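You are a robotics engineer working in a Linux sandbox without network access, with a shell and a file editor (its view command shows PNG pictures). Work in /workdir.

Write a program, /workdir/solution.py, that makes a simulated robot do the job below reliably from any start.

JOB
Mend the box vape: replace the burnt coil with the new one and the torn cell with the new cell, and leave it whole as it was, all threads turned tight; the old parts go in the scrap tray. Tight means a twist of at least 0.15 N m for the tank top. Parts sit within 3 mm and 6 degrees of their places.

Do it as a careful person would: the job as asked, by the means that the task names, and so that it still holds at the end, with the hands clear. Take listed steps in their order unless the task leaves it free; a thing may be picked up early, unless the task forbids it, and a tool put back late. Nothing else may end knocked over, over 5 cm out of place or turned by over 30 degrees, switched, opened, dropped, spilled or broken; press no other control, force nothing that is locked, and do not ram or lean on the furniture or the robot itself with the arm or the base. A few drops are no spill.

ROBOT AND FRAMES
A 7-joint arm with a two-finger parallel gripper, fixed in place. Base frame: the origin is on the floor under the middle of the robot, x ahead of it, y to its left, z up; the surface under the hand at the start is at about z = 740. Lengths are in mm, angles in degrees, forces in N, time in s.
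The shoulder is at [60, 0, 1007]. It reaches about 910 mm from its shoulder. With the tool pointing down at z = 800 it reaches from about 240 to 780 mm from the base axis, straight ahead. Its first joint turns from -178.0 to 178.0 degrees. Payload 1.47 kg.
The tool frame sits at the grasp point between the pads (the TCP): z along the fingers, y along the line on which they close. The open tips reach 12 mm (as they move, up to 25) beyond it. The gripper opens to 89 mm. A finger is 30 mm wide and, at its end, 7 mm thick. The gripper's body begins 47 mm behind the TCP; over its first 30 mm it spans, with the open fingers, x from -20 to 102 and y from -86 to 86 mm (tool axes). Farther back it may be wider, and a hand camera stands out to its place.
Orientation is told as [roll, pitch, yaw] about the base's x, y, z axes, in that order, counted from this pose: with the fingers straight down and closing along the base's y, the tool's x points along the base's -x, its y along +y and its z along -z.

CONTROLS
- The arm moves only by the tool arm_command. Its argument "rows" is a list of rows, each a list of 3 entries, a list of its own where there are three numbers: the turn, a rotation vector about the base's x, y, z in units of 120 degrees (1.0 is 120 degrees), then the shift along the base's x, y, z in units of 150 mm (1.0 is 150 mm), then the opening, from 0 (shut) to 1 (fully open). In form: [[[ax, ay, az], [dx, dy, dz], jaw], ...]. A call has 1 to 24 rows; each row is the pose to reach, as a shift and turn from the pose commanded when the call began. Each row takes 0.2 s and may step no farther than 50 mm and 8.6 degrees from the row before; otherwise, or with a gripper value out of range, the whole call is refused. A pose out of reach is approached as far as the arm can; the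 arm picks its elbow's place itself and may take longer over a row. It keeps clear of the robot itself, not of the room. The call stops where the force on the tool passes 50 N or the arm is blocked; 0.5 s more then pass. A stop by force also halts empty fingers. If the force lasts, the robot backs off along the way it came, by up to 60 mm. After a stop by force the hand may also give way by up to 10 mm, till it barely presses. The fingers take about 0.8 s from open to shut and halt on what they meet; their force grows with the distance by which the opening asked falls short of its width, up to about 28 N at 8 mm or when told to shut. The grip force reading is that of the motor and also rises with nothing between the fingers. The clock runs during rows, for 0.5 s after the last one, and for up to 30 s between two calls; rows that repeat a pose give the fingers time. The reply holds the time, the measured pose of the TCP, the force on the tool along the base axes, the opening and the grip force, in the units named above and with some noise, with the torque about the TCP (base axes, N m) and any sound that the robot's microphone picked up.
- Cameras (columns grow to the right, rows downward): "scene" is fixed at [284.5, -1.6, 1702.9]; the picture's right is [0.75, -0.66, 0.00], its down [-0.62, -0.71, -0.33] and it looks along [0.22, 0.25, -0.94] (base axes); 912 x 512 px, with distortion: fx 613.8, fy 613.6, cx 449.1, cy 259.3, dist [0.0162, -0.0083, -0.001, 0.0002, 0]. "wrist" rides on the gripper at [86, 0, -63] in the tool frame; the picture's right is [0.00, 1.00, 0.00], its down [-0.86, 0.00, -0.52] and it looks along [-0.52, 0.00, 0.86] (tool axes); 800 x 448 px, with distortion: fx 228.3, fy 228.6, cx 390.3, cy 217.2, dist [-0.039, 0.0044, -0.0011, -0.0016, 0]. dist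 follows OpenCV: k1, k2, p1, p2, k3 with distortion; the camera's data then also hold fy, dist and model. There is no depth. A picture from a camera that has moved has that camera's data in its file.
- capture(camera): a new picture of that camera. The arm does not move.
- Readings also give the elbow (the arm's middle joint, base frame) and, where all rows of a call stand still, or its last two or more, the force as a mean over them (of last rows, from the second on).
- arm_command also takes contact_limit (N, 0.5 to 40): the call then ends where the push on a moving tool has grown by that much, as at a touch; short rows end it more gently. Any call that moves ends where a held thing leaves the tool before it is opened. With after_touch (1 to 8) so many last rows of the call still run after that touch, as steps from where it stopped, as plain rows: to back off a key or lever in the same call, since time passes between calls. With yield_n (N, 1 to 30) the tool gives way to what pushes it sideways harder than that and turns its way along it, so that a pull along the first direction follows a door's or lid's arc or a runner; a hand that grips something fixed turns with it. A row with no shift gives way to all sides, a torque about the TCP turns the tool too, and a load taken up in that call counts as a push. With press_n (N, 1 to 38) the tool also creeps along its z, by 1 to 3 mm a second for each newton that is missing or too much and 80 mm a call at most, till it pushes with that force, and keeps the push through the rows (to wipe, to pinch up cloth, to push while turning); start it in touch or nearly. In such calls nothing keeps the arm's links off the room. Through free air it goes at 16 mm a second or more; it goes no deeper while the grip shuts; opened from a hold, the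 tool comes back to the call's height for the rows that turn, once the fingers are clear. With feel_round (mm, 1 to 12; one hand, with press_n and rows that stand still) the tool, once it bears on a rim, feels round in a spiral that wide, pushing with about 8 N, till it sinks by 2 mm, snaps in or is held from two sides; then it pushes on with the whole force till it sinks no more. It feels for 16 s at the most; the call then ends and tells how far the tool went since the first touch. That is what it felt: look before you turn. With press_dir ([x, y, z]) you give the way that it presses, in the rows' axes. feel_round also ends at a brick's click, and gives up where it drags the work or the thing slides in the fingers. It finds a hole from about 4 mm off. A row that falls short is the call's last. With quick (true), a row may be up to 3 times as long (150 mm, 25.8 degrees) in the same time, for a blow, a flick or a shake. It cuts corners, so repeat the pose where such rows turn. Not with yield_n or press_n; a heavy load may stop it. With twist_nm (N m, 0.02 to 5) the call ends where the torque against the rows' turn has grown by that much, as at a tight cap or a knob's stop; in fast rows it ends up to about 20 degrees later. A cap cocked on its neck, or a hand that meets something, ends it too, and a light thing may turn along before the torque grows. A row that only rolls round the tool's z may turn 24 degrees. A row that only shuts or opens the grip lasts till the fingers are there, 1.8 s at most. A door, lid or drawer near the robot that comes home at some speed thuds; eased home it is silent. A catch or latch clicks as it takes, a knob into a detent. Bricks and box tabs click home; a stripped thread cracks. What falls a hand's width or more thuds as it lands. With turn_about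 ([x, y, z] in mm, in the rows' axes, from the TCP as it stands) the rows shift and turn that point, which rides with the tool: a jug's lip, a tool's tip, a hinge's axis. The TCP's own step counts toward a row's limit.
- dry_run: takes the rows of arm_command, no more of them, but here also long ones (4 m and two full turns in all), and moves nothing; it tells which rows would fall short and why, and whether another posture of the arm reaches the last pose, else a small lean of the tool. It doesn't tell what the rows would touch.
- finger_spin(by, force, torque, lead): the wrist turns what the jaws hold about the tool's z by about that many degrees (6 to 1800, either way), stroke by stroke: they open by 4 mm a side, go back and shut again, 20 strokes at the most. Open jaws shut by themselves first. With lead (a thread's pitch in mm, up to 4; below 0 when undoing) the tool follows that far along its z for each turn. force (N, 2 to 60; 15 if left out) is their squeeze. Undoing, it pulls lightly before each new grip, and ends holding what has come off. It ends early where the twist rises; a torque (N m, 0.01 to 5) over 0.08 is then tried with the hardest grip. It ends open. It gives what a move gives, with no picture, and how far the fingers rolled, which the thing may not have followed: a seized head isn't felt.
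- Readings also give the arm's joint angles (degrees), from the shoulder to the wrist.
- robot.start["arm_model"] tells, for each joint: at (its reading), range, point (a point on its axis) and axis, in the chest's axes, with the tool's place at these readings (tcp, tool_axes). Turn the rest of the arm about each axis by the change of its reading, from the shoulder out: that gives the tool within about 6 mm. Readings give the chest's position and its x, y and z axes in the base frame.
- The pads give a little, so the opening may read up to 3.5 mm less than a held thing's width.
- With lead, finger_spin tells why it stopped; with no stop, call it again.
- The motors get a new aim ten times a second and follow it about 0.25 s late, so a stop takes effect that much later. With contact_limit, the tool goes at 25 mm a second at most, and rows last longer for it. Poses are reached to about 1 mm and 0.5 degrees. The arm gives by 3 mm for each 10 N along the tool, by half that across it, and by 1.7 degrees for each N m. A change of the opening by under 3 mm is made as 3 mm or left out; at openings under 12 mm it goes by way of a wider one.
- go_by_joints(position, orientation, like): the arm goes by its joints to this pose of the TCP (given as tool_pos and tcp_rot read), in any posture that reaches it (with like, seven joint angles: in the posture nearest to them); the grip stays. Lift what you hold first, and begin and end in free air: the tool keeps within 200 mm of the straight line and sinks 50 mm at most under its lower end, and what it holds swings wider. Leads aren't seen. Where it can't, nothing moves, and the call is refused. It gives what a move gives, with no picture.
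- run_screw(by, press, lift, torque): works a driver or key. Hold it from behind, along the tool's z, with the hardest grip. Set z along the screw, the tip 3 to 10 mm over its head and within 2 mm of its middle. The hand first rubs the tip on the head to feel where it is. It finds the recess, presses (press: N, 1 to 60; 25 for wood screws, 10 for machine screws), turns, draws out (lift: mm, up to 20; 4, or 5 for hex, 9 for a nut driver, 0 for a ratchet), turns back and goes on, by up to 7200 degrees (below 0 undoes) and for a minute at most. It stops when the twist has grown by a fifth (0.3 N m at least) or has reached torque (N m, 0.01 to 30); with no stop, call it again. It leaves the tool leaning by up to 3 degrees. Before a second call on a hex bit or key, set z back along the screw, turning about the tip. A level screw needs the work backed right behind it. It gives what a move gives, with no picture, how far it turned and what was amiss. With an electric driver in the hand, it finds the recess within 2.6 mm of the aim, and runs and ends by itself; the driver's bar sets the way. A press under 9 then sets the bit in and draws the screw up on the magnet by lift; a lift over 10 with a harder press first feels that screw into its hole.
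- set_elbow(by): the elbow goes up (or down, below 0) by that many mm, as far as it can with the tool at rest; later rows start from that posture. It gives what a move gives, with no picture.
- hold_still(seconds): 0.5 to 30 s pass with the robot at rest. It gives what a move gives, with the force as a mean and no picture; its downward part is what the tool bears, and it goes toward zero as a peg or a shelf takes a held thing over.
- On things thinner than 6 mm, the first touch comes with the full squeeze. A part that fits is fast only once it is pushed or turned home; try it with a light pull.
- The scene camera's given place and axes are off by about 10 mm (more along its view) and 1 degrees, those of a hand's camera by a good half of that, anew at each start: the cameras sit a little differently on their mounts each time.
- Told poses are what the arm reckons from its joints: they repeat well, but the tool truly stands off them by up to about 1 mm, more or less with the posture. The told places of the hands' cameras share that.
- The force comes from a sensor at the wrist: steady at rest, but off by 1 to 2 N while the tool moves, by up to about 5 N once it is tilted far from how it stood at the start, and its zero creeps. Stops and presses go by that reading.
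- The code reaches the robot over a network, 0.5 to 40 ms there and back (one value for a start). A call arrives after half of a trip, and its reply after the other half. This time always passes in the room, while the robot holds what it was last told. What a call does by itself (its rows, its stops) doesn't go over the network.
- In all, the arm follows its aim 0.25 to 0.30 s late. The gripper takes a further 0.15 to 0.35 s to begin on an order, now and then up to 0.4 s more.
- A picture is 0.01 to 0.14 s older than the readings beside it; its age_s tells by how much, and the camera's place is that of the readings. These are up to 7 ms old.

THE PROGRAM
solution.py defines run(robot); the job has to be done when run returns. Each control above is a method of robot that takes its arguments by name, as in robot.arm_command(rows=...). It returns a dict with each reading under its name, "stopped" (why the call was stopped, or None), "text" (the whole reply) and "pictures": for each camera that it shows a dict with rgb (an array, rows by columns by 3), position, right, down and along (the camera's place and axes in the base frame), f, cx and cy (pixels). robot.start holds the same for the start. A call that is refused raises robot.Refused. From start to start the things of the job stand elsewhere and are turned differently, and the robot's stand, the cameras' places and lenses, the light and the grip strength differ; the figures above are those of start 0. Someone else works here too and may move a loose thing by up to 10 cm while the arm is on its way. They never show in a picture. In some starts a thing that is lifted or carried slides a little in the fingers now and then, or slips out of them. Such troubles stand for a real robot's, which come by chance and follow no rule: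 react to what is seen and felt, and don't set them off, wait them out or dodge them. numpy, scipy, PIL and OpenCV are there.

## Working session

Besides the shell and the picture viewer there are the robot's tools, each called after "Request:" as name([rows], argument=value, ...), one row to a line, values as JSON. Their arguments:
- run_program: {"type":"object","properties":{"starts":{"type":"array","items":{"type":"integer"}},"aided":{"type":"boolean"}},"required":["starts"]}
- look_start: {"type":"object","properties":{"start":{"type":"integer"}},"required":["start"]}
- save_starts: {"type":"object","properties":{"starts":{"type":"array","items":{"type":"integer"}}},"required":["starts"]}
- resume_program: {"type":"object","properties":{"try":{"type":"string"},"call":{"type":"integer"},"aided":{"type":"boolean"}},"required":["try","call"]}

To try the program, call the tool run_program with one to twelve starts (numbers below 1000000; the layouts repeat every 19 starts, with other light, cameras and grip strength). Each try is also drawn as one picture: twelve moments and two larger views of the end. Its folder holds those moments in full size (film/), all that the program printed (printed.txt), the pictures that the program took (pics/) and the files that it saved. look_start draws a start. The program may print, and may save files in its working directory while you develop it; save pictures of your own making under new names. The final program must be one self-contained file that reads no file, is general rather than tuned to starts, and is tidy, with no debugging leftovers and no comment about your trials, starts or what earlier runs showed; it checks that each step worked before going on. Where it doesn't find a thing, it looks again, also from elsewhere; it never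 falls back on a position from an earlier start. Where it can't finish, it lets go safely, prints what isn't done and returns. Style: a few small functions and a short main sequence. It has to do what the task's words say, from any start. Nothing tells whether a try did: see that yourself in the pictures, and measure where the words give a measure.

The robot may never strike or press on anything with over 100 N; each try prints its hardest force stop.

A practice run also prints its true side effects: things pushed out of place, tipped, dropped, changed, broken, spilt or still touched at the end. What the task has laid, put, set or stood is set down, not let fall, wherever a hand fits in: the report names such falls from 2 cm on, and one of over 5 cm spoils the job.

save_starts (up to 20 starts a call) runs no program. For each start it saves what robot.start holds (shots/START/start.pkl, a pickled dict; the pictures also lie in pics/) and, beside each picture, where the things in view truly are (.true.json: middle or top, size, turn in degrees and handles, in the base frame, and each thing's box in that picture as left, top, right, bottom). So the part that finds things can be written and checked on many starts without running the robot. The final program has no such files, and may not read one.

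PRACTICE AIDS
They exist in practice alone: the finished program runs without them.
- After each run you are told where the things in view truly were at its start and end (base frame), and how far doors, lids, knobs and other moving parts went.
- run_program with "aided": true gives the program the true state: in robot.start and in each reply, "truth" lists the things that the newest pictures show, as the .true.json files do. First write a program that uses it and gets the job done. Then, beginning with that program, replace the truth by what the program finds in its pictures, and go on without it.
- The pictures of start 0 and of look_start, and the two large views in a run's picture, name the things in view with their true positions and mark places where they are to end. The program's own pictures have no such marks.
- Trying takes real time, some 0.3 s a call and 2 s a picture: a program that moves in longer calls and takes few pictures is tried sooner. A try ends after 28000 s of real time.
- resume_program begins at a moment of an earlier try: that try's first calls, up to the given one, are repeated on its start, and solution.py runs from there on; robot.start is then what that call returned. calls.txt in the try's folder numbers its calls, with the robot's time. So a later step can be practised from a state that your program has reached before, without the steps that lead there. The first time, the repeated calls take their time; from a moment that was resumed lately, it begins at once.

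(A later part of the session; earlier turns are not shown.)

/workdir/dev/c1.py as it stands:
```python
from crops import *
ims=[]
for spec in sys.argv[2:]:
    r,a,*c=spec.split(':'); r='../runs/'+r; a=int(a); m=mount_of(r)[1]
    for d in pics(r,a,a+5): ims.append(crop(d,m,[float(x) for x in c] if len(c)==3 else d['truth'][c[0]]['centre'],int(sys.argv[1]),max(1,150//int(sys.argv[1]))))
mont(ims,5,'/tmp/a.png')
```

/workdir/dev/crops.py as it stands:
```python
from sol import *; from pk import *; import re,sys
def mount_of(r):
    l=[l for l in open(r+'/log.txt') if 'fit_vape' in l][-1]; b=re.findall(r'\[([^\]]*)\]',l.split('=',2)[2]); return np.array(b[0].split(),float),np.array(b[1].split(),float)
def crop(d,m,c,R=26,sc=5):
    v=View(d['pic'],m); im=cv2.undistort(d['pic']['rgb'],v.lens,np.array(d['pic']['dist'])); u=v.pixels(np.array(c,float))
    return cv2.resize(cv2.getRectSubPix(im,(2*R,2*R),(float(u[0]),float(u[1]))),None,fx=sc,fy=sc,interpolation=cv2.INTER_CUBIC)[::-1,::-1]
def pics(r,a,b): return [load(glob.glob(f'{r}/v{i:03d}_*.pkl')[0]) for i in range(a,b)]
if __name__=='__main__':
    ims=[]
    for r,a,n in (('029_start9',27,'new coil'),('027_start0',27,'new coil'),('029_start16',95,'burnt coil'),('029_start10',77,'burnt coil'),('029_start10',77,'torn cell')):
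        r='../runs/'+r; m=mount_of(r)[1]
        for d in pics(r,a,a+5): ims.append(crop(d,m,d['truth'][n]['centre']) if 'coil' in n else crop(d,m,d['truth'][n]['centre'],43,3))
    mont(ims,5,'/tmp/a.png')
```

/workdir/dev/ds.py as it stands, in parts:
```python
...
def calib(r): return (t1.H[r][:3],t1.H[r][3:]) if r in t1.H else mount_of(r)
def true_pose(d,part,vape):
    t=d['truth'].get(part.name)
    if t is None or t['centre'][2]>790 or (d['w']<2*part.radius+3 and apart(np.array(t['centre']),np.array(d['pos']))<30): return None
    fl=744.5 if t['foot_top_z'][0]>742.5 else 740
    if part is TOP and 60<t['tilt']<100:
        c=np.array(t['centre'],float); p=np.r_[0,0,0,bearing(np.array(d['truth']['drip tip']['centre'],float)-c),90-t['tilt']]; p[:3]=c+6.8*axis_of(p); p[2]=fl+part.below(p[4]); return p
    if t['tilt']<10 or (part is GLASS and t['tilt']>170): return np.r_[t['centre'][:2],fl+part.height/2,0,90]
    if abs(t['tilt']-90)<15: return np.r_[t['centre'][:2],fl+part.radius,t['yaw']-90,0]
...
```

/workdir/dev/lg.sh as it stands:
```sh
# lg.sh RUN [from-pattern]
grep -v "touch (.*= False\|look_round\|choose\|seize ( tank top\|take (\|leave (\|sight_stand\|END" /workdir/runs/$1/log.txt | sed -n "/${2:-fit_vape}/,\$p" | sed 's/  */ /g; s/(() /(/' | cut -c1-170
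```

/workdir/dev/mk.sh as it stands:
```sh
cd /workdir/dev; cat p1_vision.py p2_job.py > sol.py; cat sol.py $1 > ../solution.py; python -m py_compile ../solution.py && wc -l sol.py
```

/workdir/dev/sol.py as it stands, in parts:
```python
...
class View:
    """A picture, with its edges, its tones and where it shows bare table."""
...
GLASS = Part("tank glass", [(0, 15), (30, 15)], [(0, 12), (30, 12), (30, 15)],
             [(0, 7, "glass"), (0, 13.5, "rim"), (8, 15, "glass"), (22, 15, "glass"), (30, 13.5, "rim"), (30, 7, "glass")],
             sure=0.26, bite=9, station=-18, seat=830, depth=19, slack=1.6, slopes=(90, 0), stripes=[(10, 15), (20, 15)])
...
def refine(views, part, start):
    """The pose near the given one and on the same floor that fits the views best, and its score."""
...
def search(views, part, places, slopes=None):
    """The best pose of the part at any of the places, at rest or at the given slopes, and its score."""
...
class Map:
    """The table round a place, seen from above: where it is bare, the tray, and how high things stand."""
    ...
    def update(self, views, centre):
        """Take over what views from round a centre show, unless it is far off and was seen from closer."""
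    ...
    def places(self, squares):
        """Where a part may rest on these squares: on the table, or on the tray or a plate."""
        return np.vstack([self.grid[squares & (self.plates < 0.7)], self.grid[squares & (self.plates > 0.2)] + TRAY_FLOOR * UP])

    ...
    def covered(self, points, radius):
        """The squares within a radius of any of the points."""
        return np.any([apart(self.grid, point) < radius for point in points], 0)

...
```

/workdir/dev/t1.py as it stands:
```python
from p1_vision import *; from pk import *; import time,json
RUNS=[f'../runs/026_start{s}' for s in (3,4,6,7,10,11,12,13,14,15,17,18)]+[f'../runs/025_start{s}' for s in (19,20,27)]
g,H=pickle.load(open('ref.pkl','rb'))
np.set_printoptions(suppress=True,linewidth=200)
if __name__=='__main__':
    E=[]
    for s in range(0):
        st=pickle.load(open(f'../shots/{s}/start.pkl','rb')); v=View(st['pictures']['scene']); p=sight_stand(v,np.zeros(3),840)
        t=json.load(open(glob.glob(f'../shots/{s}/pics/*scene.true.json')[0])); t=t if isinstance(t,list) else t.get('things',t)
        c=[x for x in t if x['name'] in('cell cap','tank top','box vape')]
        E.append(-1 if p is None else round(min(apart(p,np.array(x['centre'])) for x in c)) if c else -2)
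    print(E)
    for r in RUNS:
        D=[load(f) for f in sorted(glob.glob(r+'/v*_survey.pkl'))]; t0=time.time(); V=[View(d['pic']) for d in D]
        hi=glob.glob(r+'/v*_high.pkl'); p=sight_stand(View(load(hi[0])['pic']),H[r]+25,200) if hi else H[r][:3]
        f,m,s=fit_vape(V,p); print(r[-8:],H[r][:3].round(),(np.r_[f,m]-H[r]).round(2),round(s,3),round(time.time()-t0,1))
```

```bash
cd /workdir/dev; sh mk.sh; echo == 0; sh lg.sh 042_start0 | grep -n "" | sed -n '1,200p' | grep "glass\|DROP\|MOVED" | cut -c1-150 | tail -32; echo == 18; sh lg.sh 042_start18 DROP | grep -v "search.* 0\.0[0-9])" | head -70 | cut -c1-160
```

```text
1097 sol.py
== 0
13:#95 t=152.7 v22 search (tank glass [3264]) = ([435.8 126.5 755. 1. 0. ] 0.30) err [-1.2 1.5 0. ] tilt 180
14:#105 t=171.1 v27 search (tank glass [51]) = ([437.2 125.1 755. 0. 90. ] 0.45) err [0.2 0.1 0. ] tilt 180
15:#106 t=174.8 v27 grasp_for ( tank glass [437.2 125.1 755. 0. 90. ]) = [437.2 125.1 774. 0. 0. 56. ] 
16:#109 t=180.5 v28 refine (tank glass [437.2 125.1 755. 0. 90. ]) = ([436.5 123.7 755. 0. 90. ] 0.41) err [-0.5 -1.3 0. ] tilt 180
17:#111 t=185.5 v28 seize ( tank glass [437.2 125.1 755. 0. 90. ]) = True w 30.0 [ 0.4 0. 19.7]
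18:#111 t=185.5 v28 pick ( tank glass) = True 
19:#111 t=185.5 v28 >> put ( tank glass)
41:#185 t=319.5 v44 >> bring ( tank glass seat)
42:#196 t=336.1 v49 search (tank glass [48]) = ([448. 55. 755. 0. 90.] 0.45) err [ 1. -0. 0.] tilt 180
43:#197 t=340.1 v49 grasp_for ( tank glass [448. 55. 755. 0. 90.]) = [448. 55. 774. 0. 0. 327.] 
44:#200 t=345.8 v50 refine (tank glass [448. 55. 755. 0. 90.]) = ([449.2 52.3 755. 0. 90. ] 0.13) err [ 2.2 -2.7 0. ] tilt 180
45:#202 t=350.5 v50 seize ( tank glass [448. 55. 755. 0. 90.]) = True w 29.7 [ 0.1 0. 19.2]
46:#202 t=350.5 v50 pick ( tank glass) = True 
47:#202 t=350.5 v50 >> seat ( tank glass)
48:#204 t=354.1 v50 DROP ('tank glass', 'seat') [486. 97. 815. 0. 0. 254.]
49:#218 t=374.4 v55 search (tank glass [114]) = ([454.3 120.7 755. 0. 90. ] 0.25) err [-4.7 1.7 0. ] tilt 90
50:#218 t=374.4 v55 search (tank glass [45] (-45 -20 20 45)) = ([463. 126.7 759. 85. 18.4] 0.24) err [4. 7.7 4. ] tilt 90
51:#218 t=374.4 v55 search (tank glass [3114]) = ([568.3 353.2 755. 337.4 0. ] 0.13) err [109.3 234.2 0. ] tilt 90
52:#228 t=396.1 v60 search (tank glass [268]) = ([564.6 358.2 755. 58.4 0. ] 0.11) err [105.6 239.2 0. ] tilt 90
53:#228 t=396.1 v60 search (tank glass [1257]) = ([594.6 363.9 755. 0. 90. ] 0.11) err [135.6 244.9 0. ] tilt 90
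54:#238 t=414.1 v65 search (tank glass [50]) = ([364.7 296.8 755. 282.1 0. ] 0.01) err [-94.3 177.8 0. ] tilt 90
55:#238 t=414.1 v65 search (tank glass [1999]) = ([494.1 21.6 755. 274.1 0. ] 0.14) err [ 35.1 -97.4 0. ] tilt 90
56:#248 t=433.8 v70 search (tank glass [210]) = ([524.4 64.3 759. 182.5 0. ] 0.05) err [ 65.4 -54.7 4. ] tilt 90
57:#248 t=433.8 v70 search (tank glass [3020]) = ([ 697.1 -247.8 755. 294.6 0. ] 0.11) err [ 238.1 -366.8 0. ] tilt 90
58:#258 t=451.8 v75 search (tank glass [49]) = ([357. 54.7 755. 340. 0. ] 0.01) err [-102. -64.3 0. ] tilt 90
59:#258 t=451.8 v75 search (tank glass [2547]) = ([583.1 65.1 759. 271.5 0. ] 0.10) err [124.1 -53.9 4. ] tilt 90
61:#271 t=477.7 v80 search (tank glass [298]) = ([616. -46.6 759. 269.8 0. ] 0.04) err [ 157. -165.6 4. ] tilt 90
62:#271 t=477.7 v80 search (tank glass [2313]) = ([ 609.4 -168.8 755. 1.3 0. ] 0.06) err [ 150.4 -287.8 0. ] tilt 90
63:#281 t=497.4 v85 search (tank glass [41]) = ([786.2 278.1 755. 282.1 0. ] 0.00) err [327.2 159.1 0. ] tilt 90
64:#281 t=497.4 v85 search (tank glass [1602]) = ([573. 347. 759. 0. 90.] 0.10) err [114. 228. 4.] tilt 90
65:#291 t=515.8 v90 search (tank glass [111]) = ([720.9 22.6 755. 0. 90. ] 0.04) err [261.9 -96.4 0. ] tilt 90
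66:#291 t=515.8 v90 search (tank glass [1931]) = ([ 707.6 -255.4 755. 273.6 0. ] 0.11) err [ 248.6 -374.4 0. ] tilt 90
== 18
#106 t=185.1 v22 DROP ('burnt coil', 'put') [570. -50. 822. 0. 0. 90.]
#120 t=205.2 v27 search (burnt coil [371]) = ([531.7 -75.3 750.5 -10.1 0. ] 0.24) err [ 0.7 3.7 -0.5] tilt 90
#121 t=211.2 v27 grasp_for ( burnt coil [531.7 -75.3 750.5 -10.1 0. ]) = [543.7 -77.4 773.7 0. -19. 169.9] 
#124 t=220.6 v28 refine (burnt coil [531.7 -75.3 750.5 -10.1 0. ]) = ([532.9 -74.6 750.5 -8.6 0. ] 0.23) err [ 1.9 4.4 -0.5] tilt 90
#124 t=220.6 v28 refine (burnt coil [531.7 -75.3 750.5 169.9 0. ]) = ([534.4 -77.6 750.5 195.9 0. ] 0.38) err [ 3.4 1.4 -0.5] tilt 90
#125 t=224.9 v28 grasp_for ( burnt coil [531.7 -75.3 750.5 169.9 0. ]) = [527.8 -74.6 770.2 0. 0. 169.9] 
#129 t=232.8 v29 refine (burnt coil [531.7 -75.3 750.5 169.9 0. ]) = ([532.4 -77. 750.5 188.7 0. ] 0.23) err [ 1.4 2. -0.5] tilt 90
#129 t=232.8 v29 refine (burnt coil [531.7 -75.3 750.5 349.9 0. ]) = ([532.6 -76. 750.5 356.5 0. ] 0.25) err [ 1.6 3. -0.5] tilt 90
#130 t=234.5 v29 touch ( 770.20) = True [528.3 -74.3 785.2] +15.0
#131 t=235.3 v29 pick ( burnt coil) = False 
#143 t=255.7 v34 search (burnt coil [326]) = ([531.8 -75.5 750.5 -6.7 0. ] 0.25) err [-0.2 3.5 -0.5] tilt 90
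#144 t=261.8 v34 grasp_for ( burnt coil [531.8 -75.5 750.5 -6.7 0. ]) = [543.8 -76.9 773.7 0. -19. 173.3] 
#147 t=271.4 v35 refine (burnt coil [531.8 -75.5 750.5 -6.7 0. ]) = ([533.2 -74.7 750.5 -7.5 0. ] 0.24) err [ 1.2 4.3 -0.5] tilt 90
#147 t=271.4 v35 refine (burnt coil [531.8 -75.5 750.5 173.3 0. ]) = ([534.6 -77.7 750.5 196. 0. ] 0.36) err [ 2.6 1.3 -0.5] tilt 90
#148 t=276.1 v35 grasp_for ( burnt coil [531.8 -75.5 750.5 173.3 0. ]) = [531. -81.9 773.2 0. 15. 263.3] 
#152 t=285.7 v36 refine (burnt coil [531.8 -75.5 750.5 173.3 0. ]) = ([533.1 -73.1 750.5 179.4 0. ] 0.21) err [ 1.1 5.9 -0.5] tilt 90
#152 t=285.7 v36 refine (burnt coil [531.8 -75.5 750.5 353.3 0. ]) = ([533.6 -71.9 750.5 380. 0. ] 0.23) err [ 1.6 7.1 -0.5] tilt 90
#153 t=287.5 v36 touch ( 773.23) = True [531.6 -81.6 787.7] +14.5
#154 t=288.3 v36 pick ( burnt coil) = False 
#166 t=306.5 v41 search (burnt coil [321]) = ([531.6 -76. 750.5 -1.8 0. ] 0.25) err [-0.4 3. -0.5] tilt 90
#166 t=306.5 v41 search (burnt coil [3231]) = ([532.1 233.7 750.5 3.7 0. ] 0.13) err [ 0.1 312.7 -0.5] tilt 90
#176 t=325.6 v46 search (burnt coil [558]) = ([547.9 215.4 746.5 256.9 0. ] 0.11) err [ 15.9 294.4 -4.5] tilt 90
#176 t=325.6 v46 search (burnt coil [73] (-45 -20 20 45)) = ([545.4 218. 756.2 -13.6 -56. ] 0.19) err [ 13.4 297. 5.2] tilt 90
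#176 t=325.6 v46 search (burnt coil [1646]) = ([540.9 274.2 756. 0. 90. ] 0.10) err [ 8.9 353.2 5. ] tilt 90
#186 t=343.1 v51 search (burnt coil [274]) = ([539.9 273.7 756. 0. 90. ] 0.13) err [ 7.9 352.7 5. ] tilt 90
#186 t=343.1 v51 search (burnt coil [55] (-45 -20 20 45)) = ([538.7 277.6 755.9 289.3 -52. ] 0.10) err [ 6.7 356.6 4.9] tilt 90
#206 t=379.4 v61 search (burnt coil [2276]) = ([ 509.5 -113.7 746.5 272.2 0. ] 0.11) err [-22.5 -34.7 -4.5] tilt 90
#236 t=434.3 v76 search (burnt coil [1936]) = ([ 671. -285.9 746.5 -25.3 0. ] 0.12) err [ 139. -206.9 -4.5] tilt 90
#247 t=458.8 v81 grasp_for ( burnt coil [531.6 -76. 750.5 -1.8 0. ]) = [543.7 -76.4 773.7 0. -19. 178.2] 
#252 t=470.8 v82 refine (burnt coil [531.6 -76. 750.5 -1.8 0. ]) = ([532.9 -74.4 750.5 -10.7 0. ] 0.22) err [ 0.9 4.6 -0.5] tilt 90
#252 t=470.8 v82 refine (burnt coil [531.6 -76. 750.5 178.2 0. ]) = ([534. -77.5 750.5 198.2 0. ] 0.35) err [ 2. 1.5 -0.5] tilt 90
#253 t=475.3 v82 grasp_for ( burnt coil [531.6 -76. 750.5 178.2 0. ]) = [531.6 -76. 770.2 0. 0. 88.2] 
#258 t=486.0 v83 refine (burnt coil [531.6 -76. 750.5 178.2 0. ]) = ([534.8 -78. 750.5 192.6 0. ] 0.17) err [ 2.8 1. -0.5] tilt 90
#258 t=486.0 v83 refine (burnt coil [531.6 -76. 750.5 358.2 0. ]) = ([531.2 -78.4 750.5 383.7 0. ] 0.14) err [-0.8 0.6 -0.5] tilt 90
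#259 t=487.8 v83 touch ( 770.20) = True [532.2 -75.3 784.5] +14.3
#260 t=488.6 v83 pick ( burnt coil) = False 
#272 t=506.8 v88 search (burnt coil [325]) = ([531.7 -75.6 750.5 -6.8 0. ] 0.25) err [-0.3 3.4 -0.5] tilt 90
#272 t=506.8 v88 search (burnt coil [3178]) = ([532.3 234.8 750.5 3.6 0. ] 0.12) err [ 0.3 313.8 -0.5] tilt 90
#282 t=525.7 v93 search (burnt coil [580]) = ([549. 215.2 746.5 253.2 0. ] 0.12) err [ 17. 294.2 -4.5] tilt 90
#282 t=525.7 v93 search (burnt coil [76] (-45 -20 20 45)) = ([544.2 217.1 755.9 356.5 -51.6] 0.18) err [ 12.2 296.1 4.9] tilt 90
#282 t=525.7 v93 search (burnt coil [1599]) = ([540.7 274.4 756. 0. 90. ] 0.10) err [ 8.7 353.4 5. ] tilt 90
#292 t=542.5 v98 search (burnt coil [271]) = ([539.2 273.4 756. 0. 90. ] 0.12) err [ 7.2 352.4 5. ] tilt 90
#292 t=542.5 v98 search (burnt coil [55] (-45 -20 20 45)) = ([539.7 274.7 756.4 287.6 -84. ] 0.13) err [ 7.7 353.7 5.4] tilt 90
#312 t=578.0 v108 search (burnt coil [2308]) = ([ 509.7 -114.6 746.5 269.9 0. ] 0.12) err [-22.3 -35.6 -4.5] tilt 90
#352 t=647.0 v128 search (burnt coil [1873]) = ([ 613.6 -277.5 746.5 352.6 0. ] 0.11) err [ 81.6 -198.5 -4.5] tilt 90
#353 t=653.8 v128 grasp_for ( burnt coil [531.7 -75.6 750.5 -6.8 0. ]) = [543.7 -77.1 773.7 0. -19. 173.2] 
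#356 t=663.4 v129 refine (burnt coil [531.7 -75.6 750.5 -6.8 0. ]) = ([532.6 -74.3 750.5 -7.9 0. ] 0.26) err [ 0.6 4.7 -0.5] tilt 90
#356 t=663.4 v129 refine (burnt coil [531.7 -75.6 750.5 173.2 0. ]) = ([534.2 -77.5 750.5 196.6 0. ] 0.38) err [ 2.2 1.5 -0.5] tilt 90
#357 t=667.1 v129 grasp_for ( burnt coil [531.7 -75.6 750.5 173.2 0. ]) = [542.8 -76.9 773.2 0. -15. 173.2] 
#361 t=674.5 v130 refine (burnt coil [531.7 -75.6 750.5 173.2 0. ]) = ([534.3 -77.8 750.5 196.6 0. ] 0.37) err [ 2.3 1.2 -0.5] tilt 90
#361 t=674.5 v130 refine (burnt coil [531.7 -75.6 750.5 353.2 0. ]) = ([533.5 -74.9 750.5 351. 0. ] 0.22) err [ 1.5 4.1 -0.5] tilt 90
#362 t=677.1 v130 touch ( 773.23) = True [543.8 -77.5 777.6] +4.4
#364 t=680.8 v130 seize ( burnt coil [531.7 -75.6 750.5 173.2 0. ]) = False w 26.8 
#365 t=681.8 v130 pick ( burnt coil) = False 
#377 t=702.1 v135 search (burnt coil [335]) = ([529.2 -75.6 750.5 -3.4 0. ] 0.26) err [-0.8 2.4 -0.5] tilt 90
#377 t=702.1 v135 search (burnt coil [3168]) = ([531.5 233. 750.5 23.5 0. ] 0.12) err [ 1.5 311. -0.5] tilt 90
#387 t=720.9 v140 search (burnt coil [559]) = ([541.1 274.4 756. 0. 90. ] 0.10) err [ 11.1 352.4 5. ] tilt 90
#387 t=720.9 v140 search (burnt coil [1536]) = ([589.2 -49.6 746.5 8.6 0. ] 0.10) err [59.2 28.4 -4.5] tilt 90
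#417 t=771.1 v155 search (burnt coil [2286]) = ([ 509.3 -115.5 746.5 272.8 0. ] 0.12) err [-20.7 -37.5 -4.5] tilt 90
#427 t=787.5 v160 search (burnt coil [2772]) = ([ 664. -279.2 746.5 31.4 0. ] 0.10) err [ 134. -201.2 -4.5] tilt 90
#457 t=840.1 v175 search (burnt coil [1873]) = ([ 612.7 -278.3 746.5 353.4 0. ] 0.11) err [ 82.7 -200.3 -4.5] tilt 90
#468 t=864.3 v180 grasp_for ( burnt coil [529.2 -75.6 750.5 -3.4 0. ]) = [529.2 -75.6 770.2 0. 0. 266.6] 
#472 t=873.5 v181 refine (burnt coil [529.2 -75.6 750.5 -3.4 0. ]) = ([529.4 -71.7 750.5 5.3 0. ] 0.30) err [-0.6 6.3 -0.5] tilt 90
#472 t=873.5 v181 refine (burnt coil [529.2 -75.6 750.5 176.6 0. ]) = ([529.9 -72.7 750.5 169.6 0. ] 0.22) err [-0.1 5.3 -0.5] tilt 90
#473 t=875.3 v181 touch ( 770.20) = True [529.7 -75.7 784.5] +14.3
#474 t=876.1 v181 pick ( burnt coil) = False 
#486 t=893.6 v186 search (burnt coil [337]) = ([529.1 -75.4 750.5 -2.9 0. ] 0.25) err [-0.9 2.6 -0.5] tilt 90
#486 t=893.6 v186 search (burnt coil [3164]) = ([532.4 233.9 750.5 7.9 0. ] 0.12) err [ 2.4 311.9 -0.5] tilt 90
#496 t=912.4 v191 search (burnt coil [576]) = ([538.3 212.7 750.5 271. 0. ] 0.12) err [ 8.3 290.7 -0.5] tilt 90
#496 t=912.4 v191 search (burnt coil [82] (-45 -20 20 45)) = ([545.4 217.7 756.2 344.3 -56.6] 0.18) err [ 15.4 295.7 5.2] tilt 90
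```

```bash
cd /workdir/dev; sh lg.sh 042_start12 DROP | grep -v "search.* 0\.\(0[0-9]\|1[0-4]\))\|refine\|pick (" | cut -c1-150 | head -120
```

```text
#60 t=99.2 v12 DROP ('tank top', 'put') [523. 76. 897. -0. 0. 334.]
#61 t=100.4 v12 heard: thud
#62 t=101.3 v12 MOVED tank top [463.0, 121.0, 754.0] -> [445.0, 120.0, 755.0] tilt 90 yaw -179.0 20.0 w 0.0 tcp [505.3 52.6 912.1]
#73 t=116.6 v17 search (tank top [3167]) = ([741.4 248.7 755. 32.1 0. ] 0.19) err [296.4 128.7 0. ] tilt 90
#82 t=141.2 v21 >> swing_to ( [479.5 141.6 0. ] 320.00)
#86 t=148.5 v22 search (tank top [1757]) = ([442.2 142. 754.7 31. 12. ] 0.18) err [-2.8 22. -0.3] tilt 90
#96 t=170.2 v27 search (tank top [43] (-45 -20 20 45)) = ([457.3 120.2 767.3 226.7 -68.9] 0.24) err [12.3 0.2 12.3] tilt 90
#96 t=170.2 v27 search (tank top [2709]) = ([640.7 346.1 754.7 217.2 12. ] 0.16) err [195.7 226.1 -0.3] tilt 90
#97 t=185.2 v27 grasp_for ( tank top [457.3 120.2 767.3 226.7 -68.9]) = [451. 113.5 769.7 0. -19. 46.7] 
#112 t=205.5 v33 search (tank top [175]) = ([443.1 127. 755. 111.4 0. ] 0.19) err [-1.9 7. 0. ] tilt 90
#113 t=212.2 v33 grasp_for ( tank top [443.1 127. 755. 111.4 0. ]) = [439.2 137. 769.7 0. -19. 291.4] 
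#115 t=217.4 v33 touch ( 808.52) = True [439.2 137.4 825.4] +16.9
#127 t=234.8 v38 search (tank top [169]) = ([443. 126.9 755. 112.3 0. ] 0.19) err [-2. 6.9 0. ] tilt 90
#128 t=241.5 v38 grasp_for ( tank top [443. 126.9 755. 112.3 0. ]) = [443. 126.9 766.2 0. 0. 40.3] 
#143 t=264.1 v44 search (tank top [166]) = ([442.8 126.9 755. 113.1 0. ] 0.18) err [-2.2 6.9 0. ] tilt 90
#143 t=264.1 v44 search (tank top [2919]) = ([640.3 346. 754.7 221.6 12. ] 0.16) err [195.3 226. -0.3] tilt 90
#174 t=340.7 v59 >> swing_to ( [499.7 -16. -0. ] 40.00)
#186 t=359.5 v64 search (tank top [77] (-45 -20 20 45)) = ([572. -37.4 770.1 -8.2 -58.1] 0.20) err [ 127. -157.4 15.1] tilt 90
#187 t=373.8 v64 grasp_for ( tank top [572. -37.4 770.1 -8.2 -58.1]) = [572. -37.4 770.2 0. 0. 81.8] 
#203 t=399.9 v70 search (tank top [81] (-45 -20 20 45)) = ([567.2 -38. 770.1 -7.4 -57.9] 0.19) err [ 122.2 -158. 15.1] tilt 90
#213 t=425.8 v75 search (tank top [160]) = ([443.1 127.2 755. 110.8 0. ] 0.18) err [-1.9 7.2 0. ] tilt 90
#213 t=425.8 v75 search (tank top [2638]) = ([641.1 346.4 754.7 217.9 12. ] 0.17) err [196.1 226.4 -0.3] tilt 90
#214 t=437.3 v75 >> swing_to ( [432.5 250.8 0. ] 40.00)
#276 t=563.9 v104 >> swing_to ( [470.3 169.9 0. ] 40.00)
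#280 t=571.3 v105 search (tank top [43] (-45 -20 20 45)) = ([733. 243.8 762.4 18.4 -41.1] 0.19) err [288. 123.8 7.4] tilt 90
#291 t=604.5 v110 grasp_for ( tank top [733. 243.8 762.4 18.4 -41.1]) = [720.9 260.1 770.4 0. 30. 126.4] 
#312 t=643.5 v116 search (tank top [44] (-45 -20 20 45)) = ([743. 245.7 761.7 19.8 -38.7] 0.20) err [298. 125.7 6.7] tilt 90
#312 t=643.5 v116 search (tank top [1849]) = ([443. 141. 754.7 27.7 12. ] 0.18) err [-2. 21. -0.3] tilt 90
#319 t=662.5 v119 >> swing_to ( [473.8 159.8 0. ] 107.09)
#325 t=672.2 v121 search (tank top [168]) = ([443.3 126.7 755. 111.1 0. ] 0.19) err [-1.7 6.7 0. ] tilt 90
#325 t=672.2 v121 search (tank top [2787]) = ([640.8 347. 754.7 216. 12. ] 0.16) err [195.8 227. -0.3] tilt 90
#375 t=778.0 v146 search (tank top [77] (-45 -20 20 45)) = ([562.1 -37.9 769.5 -5.1 -54.4] 0.21) err [ 117.1 -157.9 14.5] tilt 90
#375 t=778.0 v146 search (tank top [2744]) = ([454.7 112.1 754.7 292.7 12. ] 0.16) err [ 9.7 -7.9 -0.3] tilt 90
#386 t=814.8 v151 grasp_for ( tank top [562.1 -37.9 769.5 -5.1 -54.4]) = [562.1 -37.9 770.2 0. 0. 84.9] 
#387 t=818.0 v151 >> swing_to ( [498.9 -33.6 -0. ] 88.72)
#394 t=834.5 v152 touch ( 770.20) = True [562.8 -37.5 779.3] +9.1
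#407 t=853.5 v157 search (tank top [79] (-45 -20 20 45)) = ([565.9 -37.7 765.8 -4.4 -56.2] 0.21) err [ 120.9 -157.7 10.8] tilt 90
#407 t=853.5 v157 search (tank top [3153]) = ([444.4 126. 755. 111. 0. ] 0.15) err [-0.6 6. 0. ] tilt 90
#417 t=879.7 v162 search (tank top [163]) = ([443.3 127. 755. 111.8 0. ] 0.19) err [-1.7 7. 0. ] tilt 90
#424 t=900.1 v165 >> swing_to ( [439.4 238.6 0. ] 252.63)
#490 t=1036.9 v197 search (tank top [2664]) = ([741.2 246.1 755. 40.4 0. ] 0.15) err [296.2 126.1 0. ] tilt 90
#500 t=1060.6 v202 search (tank top [47] (-45 -20 20 45)) = ([740.3 245.4 761.6 17.7 -38.3] 0.20) err [295.3 125.4 6.6] tilt 90
#501 t=1071.9 v202 >> swing_to ( [ 486.7 -114.5 -0. ] 40.00)
#533 t=1131.9 v217 search (tank top [78] (-45 -20 20 45)) = ([575.9 -35.8 766.3 -7.8 -59.5] 0.20) err [ 130.9 -155.8 11.3] tilt 90
#574 t=1230.0 v237 grasp_for ( tank top [565.9 -37.7 765.8 -4.4 -56.2]) = [566.6 -28.7 766.2 0. 0. 85.6] 
#590 t=1257.3 v243 search (tank top [77] (-45 -20 20 45)) = ([568. -36. 769.8 -3.1 -56.3] 0.21) err [ 123. -156. 14.8] tilt 90
#590 t=1257.3 v243 search (tank top [3238]) = ([456.6 116.7 754.7 292. 12. ] 0.15) err [11.6 -3.3 -0.3] tilt 90
#600 t=1281.4 v248 search (tank top [173]) = ([443.3 126.9 755. 111.6 0. ] 0.19) err [-1.7 6.9 0. ] tilt 90
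#600 t=1281.4 v248 search (tank top [2687]) = ([737.9 243.5 755. 30.4 0. ] 0.22) err [292.9 123.5 0. ] tilt 90
#610 t=1303.5 v253 search (tank top [1507]) = ([442. 140.9 754.7 29.7 12. ] 0.19) err [-3. 20.9 -0.3] tilt 90
#611 t=1311.0 v253 >> swing_to ( [448.3 221.4 0. ] 320.00)
#623 t=1330.3 v258 search (tank top [1210]) = ([440.5 143.8 754.7 51.5 12. ] 0.20) err [-4.5 23.8 -0.3] tilt 90
#626 t=1341.5 v259 >> swing_to ( [472.7 163. 0. ] 107.09)
#636 t=1357.1 v263 search (tank top [44] (-45 -20 20 45)) = ([431.6 143.6 766.5 246.9 -60.7] 0.20) err [-13.4 23.6 11.5] tilt 90
#758 t=1627.5 v323 grasp_for ( tank top [568. -36. 769.8 -3.1 -56.3]) = [577.6 -36.6 773.7 0. -19. 176.9] 
#764 t=1642.0 v324 MOVED scrap tray [560.0, -115.0, 750.0] -> [558.0, -99.0, 750.0] tilt 0 yaw -90.0 -93.0 w 2.9 tcp [576.9 -36.9 773.8]
#778 t=1665.4 v329 search (tank top [77] (-45 -20 20 45)) = ([568. -29.1 766. -5.4 -57.7] 0.24) err [ 123. -149.1 11. ] tilt 90
#788 t=1691.5 v334 search (tank top [172]) = ([443. 127.3 755. 112.8 0. ] 0.18) err [-2. 7.3 0. ] tilt 90
#788 t=1691.5 v334 search (tank top [2595]) = ([640.2 345.5 754.7 225.1 12. ] 0.15) err [195.2 225.5 -0.3] tilt 90
#797 t=1714.2 v338 >> swing_to ( [432.5 251. 0. ] 40.00)
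#851 t=1825.6 v364 search (tank top [2441]) = ([744. 247.1 755. 40.1 0. ] 0.16) err [299. 127.1 0. ] tilt 90
#861 t=1848.3 v369 search (tank top [44] (-45 -20 20 45)) = ([737.1 247.3 761.8 17.9 -38.8] 0.20) err [292.1 127.3 6.8] tilt 90
#872 t=1881.8 v374 >> swing_to ( [498.9 32.5 0. ] 320.00)
#884 t=1902.4 v379 search (tank top [43] (-45 -20 20 45)) = ([702.2 104.3 765.6 51.7 -55.4] 0.15) err [257.2 -15.7 10.6] tilt 90
#945 t=2035.7 v409 grasp_for ( tank top [568. -29.1 766. -5.4 -57.7]) = [566.9 -41.6 770.4 0. 30. 264.6] 
#951 t=2051.5 v410 touch ( 770.35) = True [567. -41.4 780.5] +10.1
#964 t=2070.6 v415 search (tank top [80] (-45 -20 20 45)) = ([568.9 -28.7 766.1 -7.2 -58.1] 0.23) err [ 123.9 -148.7 11.1] tilt 90
#964 t=2070.6 v415 search (tank top [3142]) = ([443.5 126.5 755. 110.1 0. ] 0.15) err [-1.5 6.5 0. ] tilt 90
#974 t=2097.4 v420 search (tank top [174]) = ([443.1 126.9 755. 111.2 0. ] 0.18) err [-1.9 6.9 0. ] tilt 90
#1044 t=2248.4 v455 search (tank top [2599]) = ([743.2 247.1 755. 42.7 0. ] 0.16) err [298.2 127.1 0. ] tilt 90
#1054 t=2271.7 v460 search (tank top [43] (-45 -20 20 45)) = ([747.8 250.2 761.3 16.7 -37.2] 0.23) err [302.8 130.2 6.3] tilt 90
#1055 t=2282.0 v460 grasp_for ( tank top [747.8 250.2 761.3 16.7 -37.2]) = [736.2 266.8 770.4 0. 30. 124.7] 
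#1075 t=2320.8 v466 search (tank top [47] (-45 -20 20 45)) = ([762.2 253. 760.5 17.5 -34.9] 0.22) err [317.2 133. 5.5] tilt 90
#1075 t=2320.8 v466 search (tank top [1828]) = ([446.1 141.7 754.7 39.4 12. ] 0.19) err [ 1.1 21.7 -0.3] tilt 90
#1085 t=2343.6 v471 search (tank top [179]) = ([442.9 126.7 755. 113. 0. ] 0.19) err [-2.1 6.7 0. ] tilt 90
#1085 t=2343.6 v471 search (tank top [2788]) = ([640. 347.8 754.7 213. 12. ] 0.19) err [195. 227.8 -0.3] tilt 90
#1094 t=2367.0 v475 >> swing_to ( [447.1 223.9 0. ] 320.00)
#1099 t=2384.1 v476 grasp_for ( tank top [762.2 253. 760.5 17.5 -34.9]) = [740.7 260.2 770.1 0. 39. 161.5] 
#1104 t=2399.6 v477 touch ( 770.07) = True [740.5 260.7 773.9] +3.8
#1119 t=2424.7 v482 search (tank top [44] (-45 -20 20 45)) = ([771.4 255. 760.3 18.3 -34. ] 0.22) err [326.4 135. 5.3] tilt 90
#1119 t=2424.7 v482 search (tank top [1727]) = ([443.1 141.1 754.7 28.8 12. ] 0.19) err [-1.9 21.1 -0.3] tilt 90
#1129 t=2446.6 v487 search (tank top [167]) = ([442.9 126.7 755. 113.6 0. ] 0.19) err [-2.1 6.7 0. ] tilt 90
#1129 t=2446.6 v487 search (tank top [2805]) = ([638.7 348.3 754.7 210.1 12. ] 0.16) err [193.7 228.3 -0.3] tilt 90
#1249 t=2704.5 v547 search (tank top [79] (-45 -20 20 45)) = ([570. -28.2 766. -4. -57.4] 0.23) err [ 125. -148.2 11. ] tilt 90
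#1260 t=2737.5 v552 grasp_for ( tank top [570. -28.2 766. -4. -57.4]) = [569.5 -34.6 769.2 0. -15. 86. ] 
#1276 t=2764.8 v558 search (tank top [78] (-45 -20 20 45)) = ([568. -29.3 766.1 -7.9 -58.3] 0.21) err [ 123. -149.3 11.1] tilt 90
#1286 t=2790.1 v563 search (tank top [44] (-45 -20 20 45)) = ([770.5 255.7 766.5 13. -61.3] 0.19) err [325.5 135.7 11.5] tilt 90
#1286 t=2790.1 v563 search (tank top [1743]) = ([441.4 141.1 754.7 26.6 12. ] 0.19) err [-3.6 21.1 -0.3] tilt 90
#1289 t=2803.2 v564 >> swing_to ( [473.7 160.1 0. ] 107.09)
#1299 t=2818.6 v568 search (tank top [167]) = ([443. 127. 755. 112.9 0. ] 0.20) err [-2. 7. 0.] tilt 90
#1310 t=2850.8 v573 >> swing_to ( [432.5 250.8 0. ] 40.00)
#1342 t=2915.2 v588 search (tank top [2300]) = ([641.2 345.5 754.7 223.2 12. ] 0.17) err [196.2 225.5 -0.3] tilt 90
#1435 t=3121.8 v633 grasp_for ( tank top [568. -29.3 766.1 -7.9 -58.3]) = [567.3 -34. 770.4 0. 30. 262.1] 
#1451 t=3149.7 v639 search (tank top [82] (-45 -20 20 45)) = ([565.6 -22.3 766. -2.1 -57.4] 0.21) err [ 120.6 -142.3 11. ] tilt 90
#1451 t=3149.7 v639 search (tank top [3060]) = ([745.8 222.5 755. 61.6 0. ] 0.16) err [300.8 102.5 0. ] tilt 90
#1461 t=3176.4 v644 search (tank top [47] (-45 -20 20 45)) = ([769.9 255.4 760.4 20.6 -34.4] 0.20) err [324.9 135.4 5.4] tilt 90
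#1461 t=3176.4 v644 search (tank top [1741]) = ([443.1 127.1 755. 111.4 0. ] 0.20) err [-1.9 7.1 0. ] tilt 90
#1471 t=3199.5 v649 search (tank top [167]) = ([442.6 126.7 755. 111.9 0. ] 0.19) err [-2.4 6.7 0. ] tilt 90
#1471 t=3199.5 v649 search (tank top [2519]) = ([640.1 346.2 754.7 223.2 12. ] 0.18) err [195.1 226.2 -0.3] tilt 90
#1480 t=3222.6 v653 >> swing_to ( [448.4 221.2 0. ] 320.00)
#1524 t=3315.1 v674 search (tank top [76] (-45 -20 20 45)) = ([557.2 -20.5 765. -7.8 -52.1] 0.21) err [ 112.2 -140.5 10. ] tilt 90
#1545 t=3371.8 v684 >> swing_to ( [ 477.6 -148. -0. ] 320.00)
#1567 t=3414.8 v694 search (tank top [44] (-45 -20 20 45)) = ([717.9 115.9 765. 38.6 -51.7] 0.16) err [272.9 -4.1 10. ] tilt 90
#1618 t=3531.3 v719 grasp_for ( tank top [557.2 -20.5 765. -7.8 -52.1]) = [556.3 -27. 769.2 0. -15. 82.2] 
#1623 t=3541.7 v720 touch ( 769.23) = True [556.2 -27.2 781.6] +12.4
#1636 t=3560.6 v725 search (tank top [77] (-45 -20 20 45)) = ([556. -19.9 769.8 -5.3 -56.4] 0.20) err [ 111. -139.9 14.8] tilt 90
#1636 t=3560.6 v725 search (tank top [3032]) = ([770.4 256. 755. 41.7 0. ] 0.16) err [325.4 136. 0. ] tilt 90
#1646 t=3585.7 v730 search (tank top [47] (-45 -20 20 45)) = ([768.5 255. 760.4 15.9 -34.3] 0.22) err [323.5 135. 5.4] tilt 90
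#1646 t=3585.7 v730 search (tank top [1552]) = ([442.6 140.6 754.7 28.7 12. ] 0.20) err [-2.4 20.6 -0.3] tilt 90
#1653 t=3604.1 v733 >> swing_to ( [478.7 144.5 0. ] 252.91)
#1659 t=3613.8 v735 search (tank top [170]) = ([443. 126.8 755. 111.6 0. ] 0.20) err [-2. 6.8 0. ] tilt 90
#1659 t=3613.8 v735 search (tank top [2557]) = ([639.7 347.9 754.7 213.1 12. ] 0.16) err [194.7 227.9 -0.3] tilt 90
#1689 t=3679.2 v750 search (tank top [82] (-45 -20 20 45)) = ([574.1 -23.1 766.3 -6.3 -59.8] 0.21) err [ 129.1 -143.1 11.3] tilt 90
#1689 t=3679.2 v750 search (tank top [2521]) = ([747.2 225.1 755. 61.6 0. ] 0.15) err [302.2 105.1 0. ] tilt 90
#1719 t=3744.7 v765 search (tank top [2156]) = ([639. 346.9 754.7 217. 12. ] 0.16) err [194. 226.9 -0.3] tilt 90
#1731 t=3777.4 v770 >> swing_to ( [ 486.8 -114.3 -0. ] 40.00)
#1805 t=3933.6 v805 grasp_for ( tank top [768.5 255. 760.4 15.9 -34.3]) = [749.5 261.9 770.4 0. 30. 159.9] 
#1810 t=3946.4 v806 LAST time: 3946.4 | tool_pos: [749.3, 261.6, 929.9] | tcp_rot: [0.0, 29.9, 159.7] | ft_force: [0.4, 0.7, -0.8] | moment: [-0.11, -
```

```bash
cd /workdir/dev; cat > t22.py <<'E'
from ds import *
np.set_printoptions(suppress=True,precision=2,linewidth=200)
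r='../runs/042_start0'; vape,m=calib(r); D=pics(r,50,55); V=[View(d['pic'],m) for d in D]; c=np.mean([d['pos'] for d in D],0); print(c)
M=Map(vape); M.update(V,c); tp=true_pose(D[-1],GLASS,vape); print(tp, refine(V,GLASS,tp.copy()))
print((M.filled&M.covered([tp],20)).sum(), M.grid[M.filled&M.covered([tp],20)][:,:2].T)
print(search(V,GLASS,M.places(M.covered([c],50))))
print(search(V,GLASS,M.places(M.covered([np.array([454.3,120.7])],15))))
E
python t22.py; python c1.py 40 "042_start0:50:tank glass" "042_start12:28:tank top" "042_start18:22:burnt coil"
echo; for r in 038 039 042; do grep -H "(-45 -20 20 45)" ../runs/$r*/log.txt | sed 's/  */ /g' | python -c "
import sys,re,numpy as np
seen=set()
for l in sys.stdin:
    m=re.search(r'runs/(\S+)/log.txt:(\S+) \S+ (\S+) search \(\(\) ([a-z ]+) \[.* = \(\[(.*?)\] ([\d.]+)\) err \[(.*?)\] tilt (\d+)',l)
    if not m: continue
    p,e=[np.array(m[i].split(),float) for i in (5,7)]
    k=(m[1],m[4],tuple(p[:2]//15))
    if np.hypot(*e[:2])<15 and k not in seen: seen.add(k); print(m[1],m[3],m[4],p,m[6],e,'tilt',m[8])
"; done
```

```text
[487.42 128.56 930.02]
[ 459.  119.  755. -194.    0.] (array([ 459.81,  119.54,  755.  , -192.69,    0.  ]), np.float64(0.31415441807177535))
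61 [[442.3 442.3 442.3 446.3 446.3 446.3 446.3 446.3 446.3 450.3 450.3 450.3 450.3 450.3 450.3 450.3 454.3 454.3 454.3 454.3 454.3 454.3 454.3 458.3 458.3 458.3 458.3 458.3 458.3 458.3 458.3 458.3
  462.3 462.3 462.3 462.3 462.3 462.3 462.3 466.3 466.3 466.3 466.3 466.3 470.3 470.3 470.3 470.3 470.3 470.3 470.3 470.3 474.3 474.3 474.3 474.3 474.3 474.3 478.3 478.3 478.3]
 [118.9 122.9 126.9 110.9 114.9 118.9 122.9 126.9 130.9 110.9 114.9 118.9 122.9 126.9 130.9 134.9 110.9 114.9 118.9 122.9 126.9 130.9 134.9 106.9 110.9 114.9 118.9 122.9 126.9 130.9 134.9 138.9
  106.9 114.9 118.9 122.9 126.9 130.9 134.9 114.9 118.9 122.9 126.9 130.9 102.9 106.9 110.9 114.9 118.9 122.9 126.9 130.9 110.9 114.9 118.9 122.9 126.9 130.9 114.9 118.9 122.9]]
(array([462.51, 131.08, 755.  , -14.11,   0.  ]), np.float64(0.2367082363534303))
(array([462.51, 131.08, 755.  , -14.11,   0.  ]), np.float64(0.2367082363534303))

039_start10 v82 new cell [499.  195.7 749.8 225.   -1.4] 0.46 [ 1.  -0.3  0.8] tilt 90
039_start11 v50 new coil [572.7 299.3 746.7 124.6  -1.3] 0.26 [-0.3 -0.7 -0.3] tilt 90
039_start15 v85 cell cap [583.4 113.2 753.6 266.8  74.7] 0.34 [-0.6  0.2 -0.4] tilt 90
039_start7 v49 new coil [385.6 227.6 748.6  92.1 -13. ] 0.34 [-0.4 -0.4  1.6] tilt 90
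039_start7 v77 new coil [531.3 182.6 753.5  60.1  67.9] 0.21 [1.3 0.6 4.5] tilt 73
039_start8 v54 new coil [315.4 507.1 747.3 239.4  -4.9] 0.33 [1.4 0.1 0.3] tilt 90
039_start9 v101 torn cell [643.  116.6 756.6 244.5 -13.9] 0.17 [ 3.   0.6 -5.4] tilt 107
042_start0 v55 tank glass [463.  126.7 759.   85.   18.4] 0.24 [4.  7.7 4. ] tilt 90
042_start12 v27 tank top [457.3 120.2 767.3 226.7 -68.9] 0.24 [12.3  0.2 12.3] tilt 90
042_start17 v56 tank top [406.6 444.7 766.7 164.7 -62.8] 0.31 [10.6 -5.3 12.7] tilt 78
042_start18 v375 burnt coil [535.8 -73.9 756.5 327.6 -61.9] 0.22 [4.8 3.1 6.5] tilt 90
```

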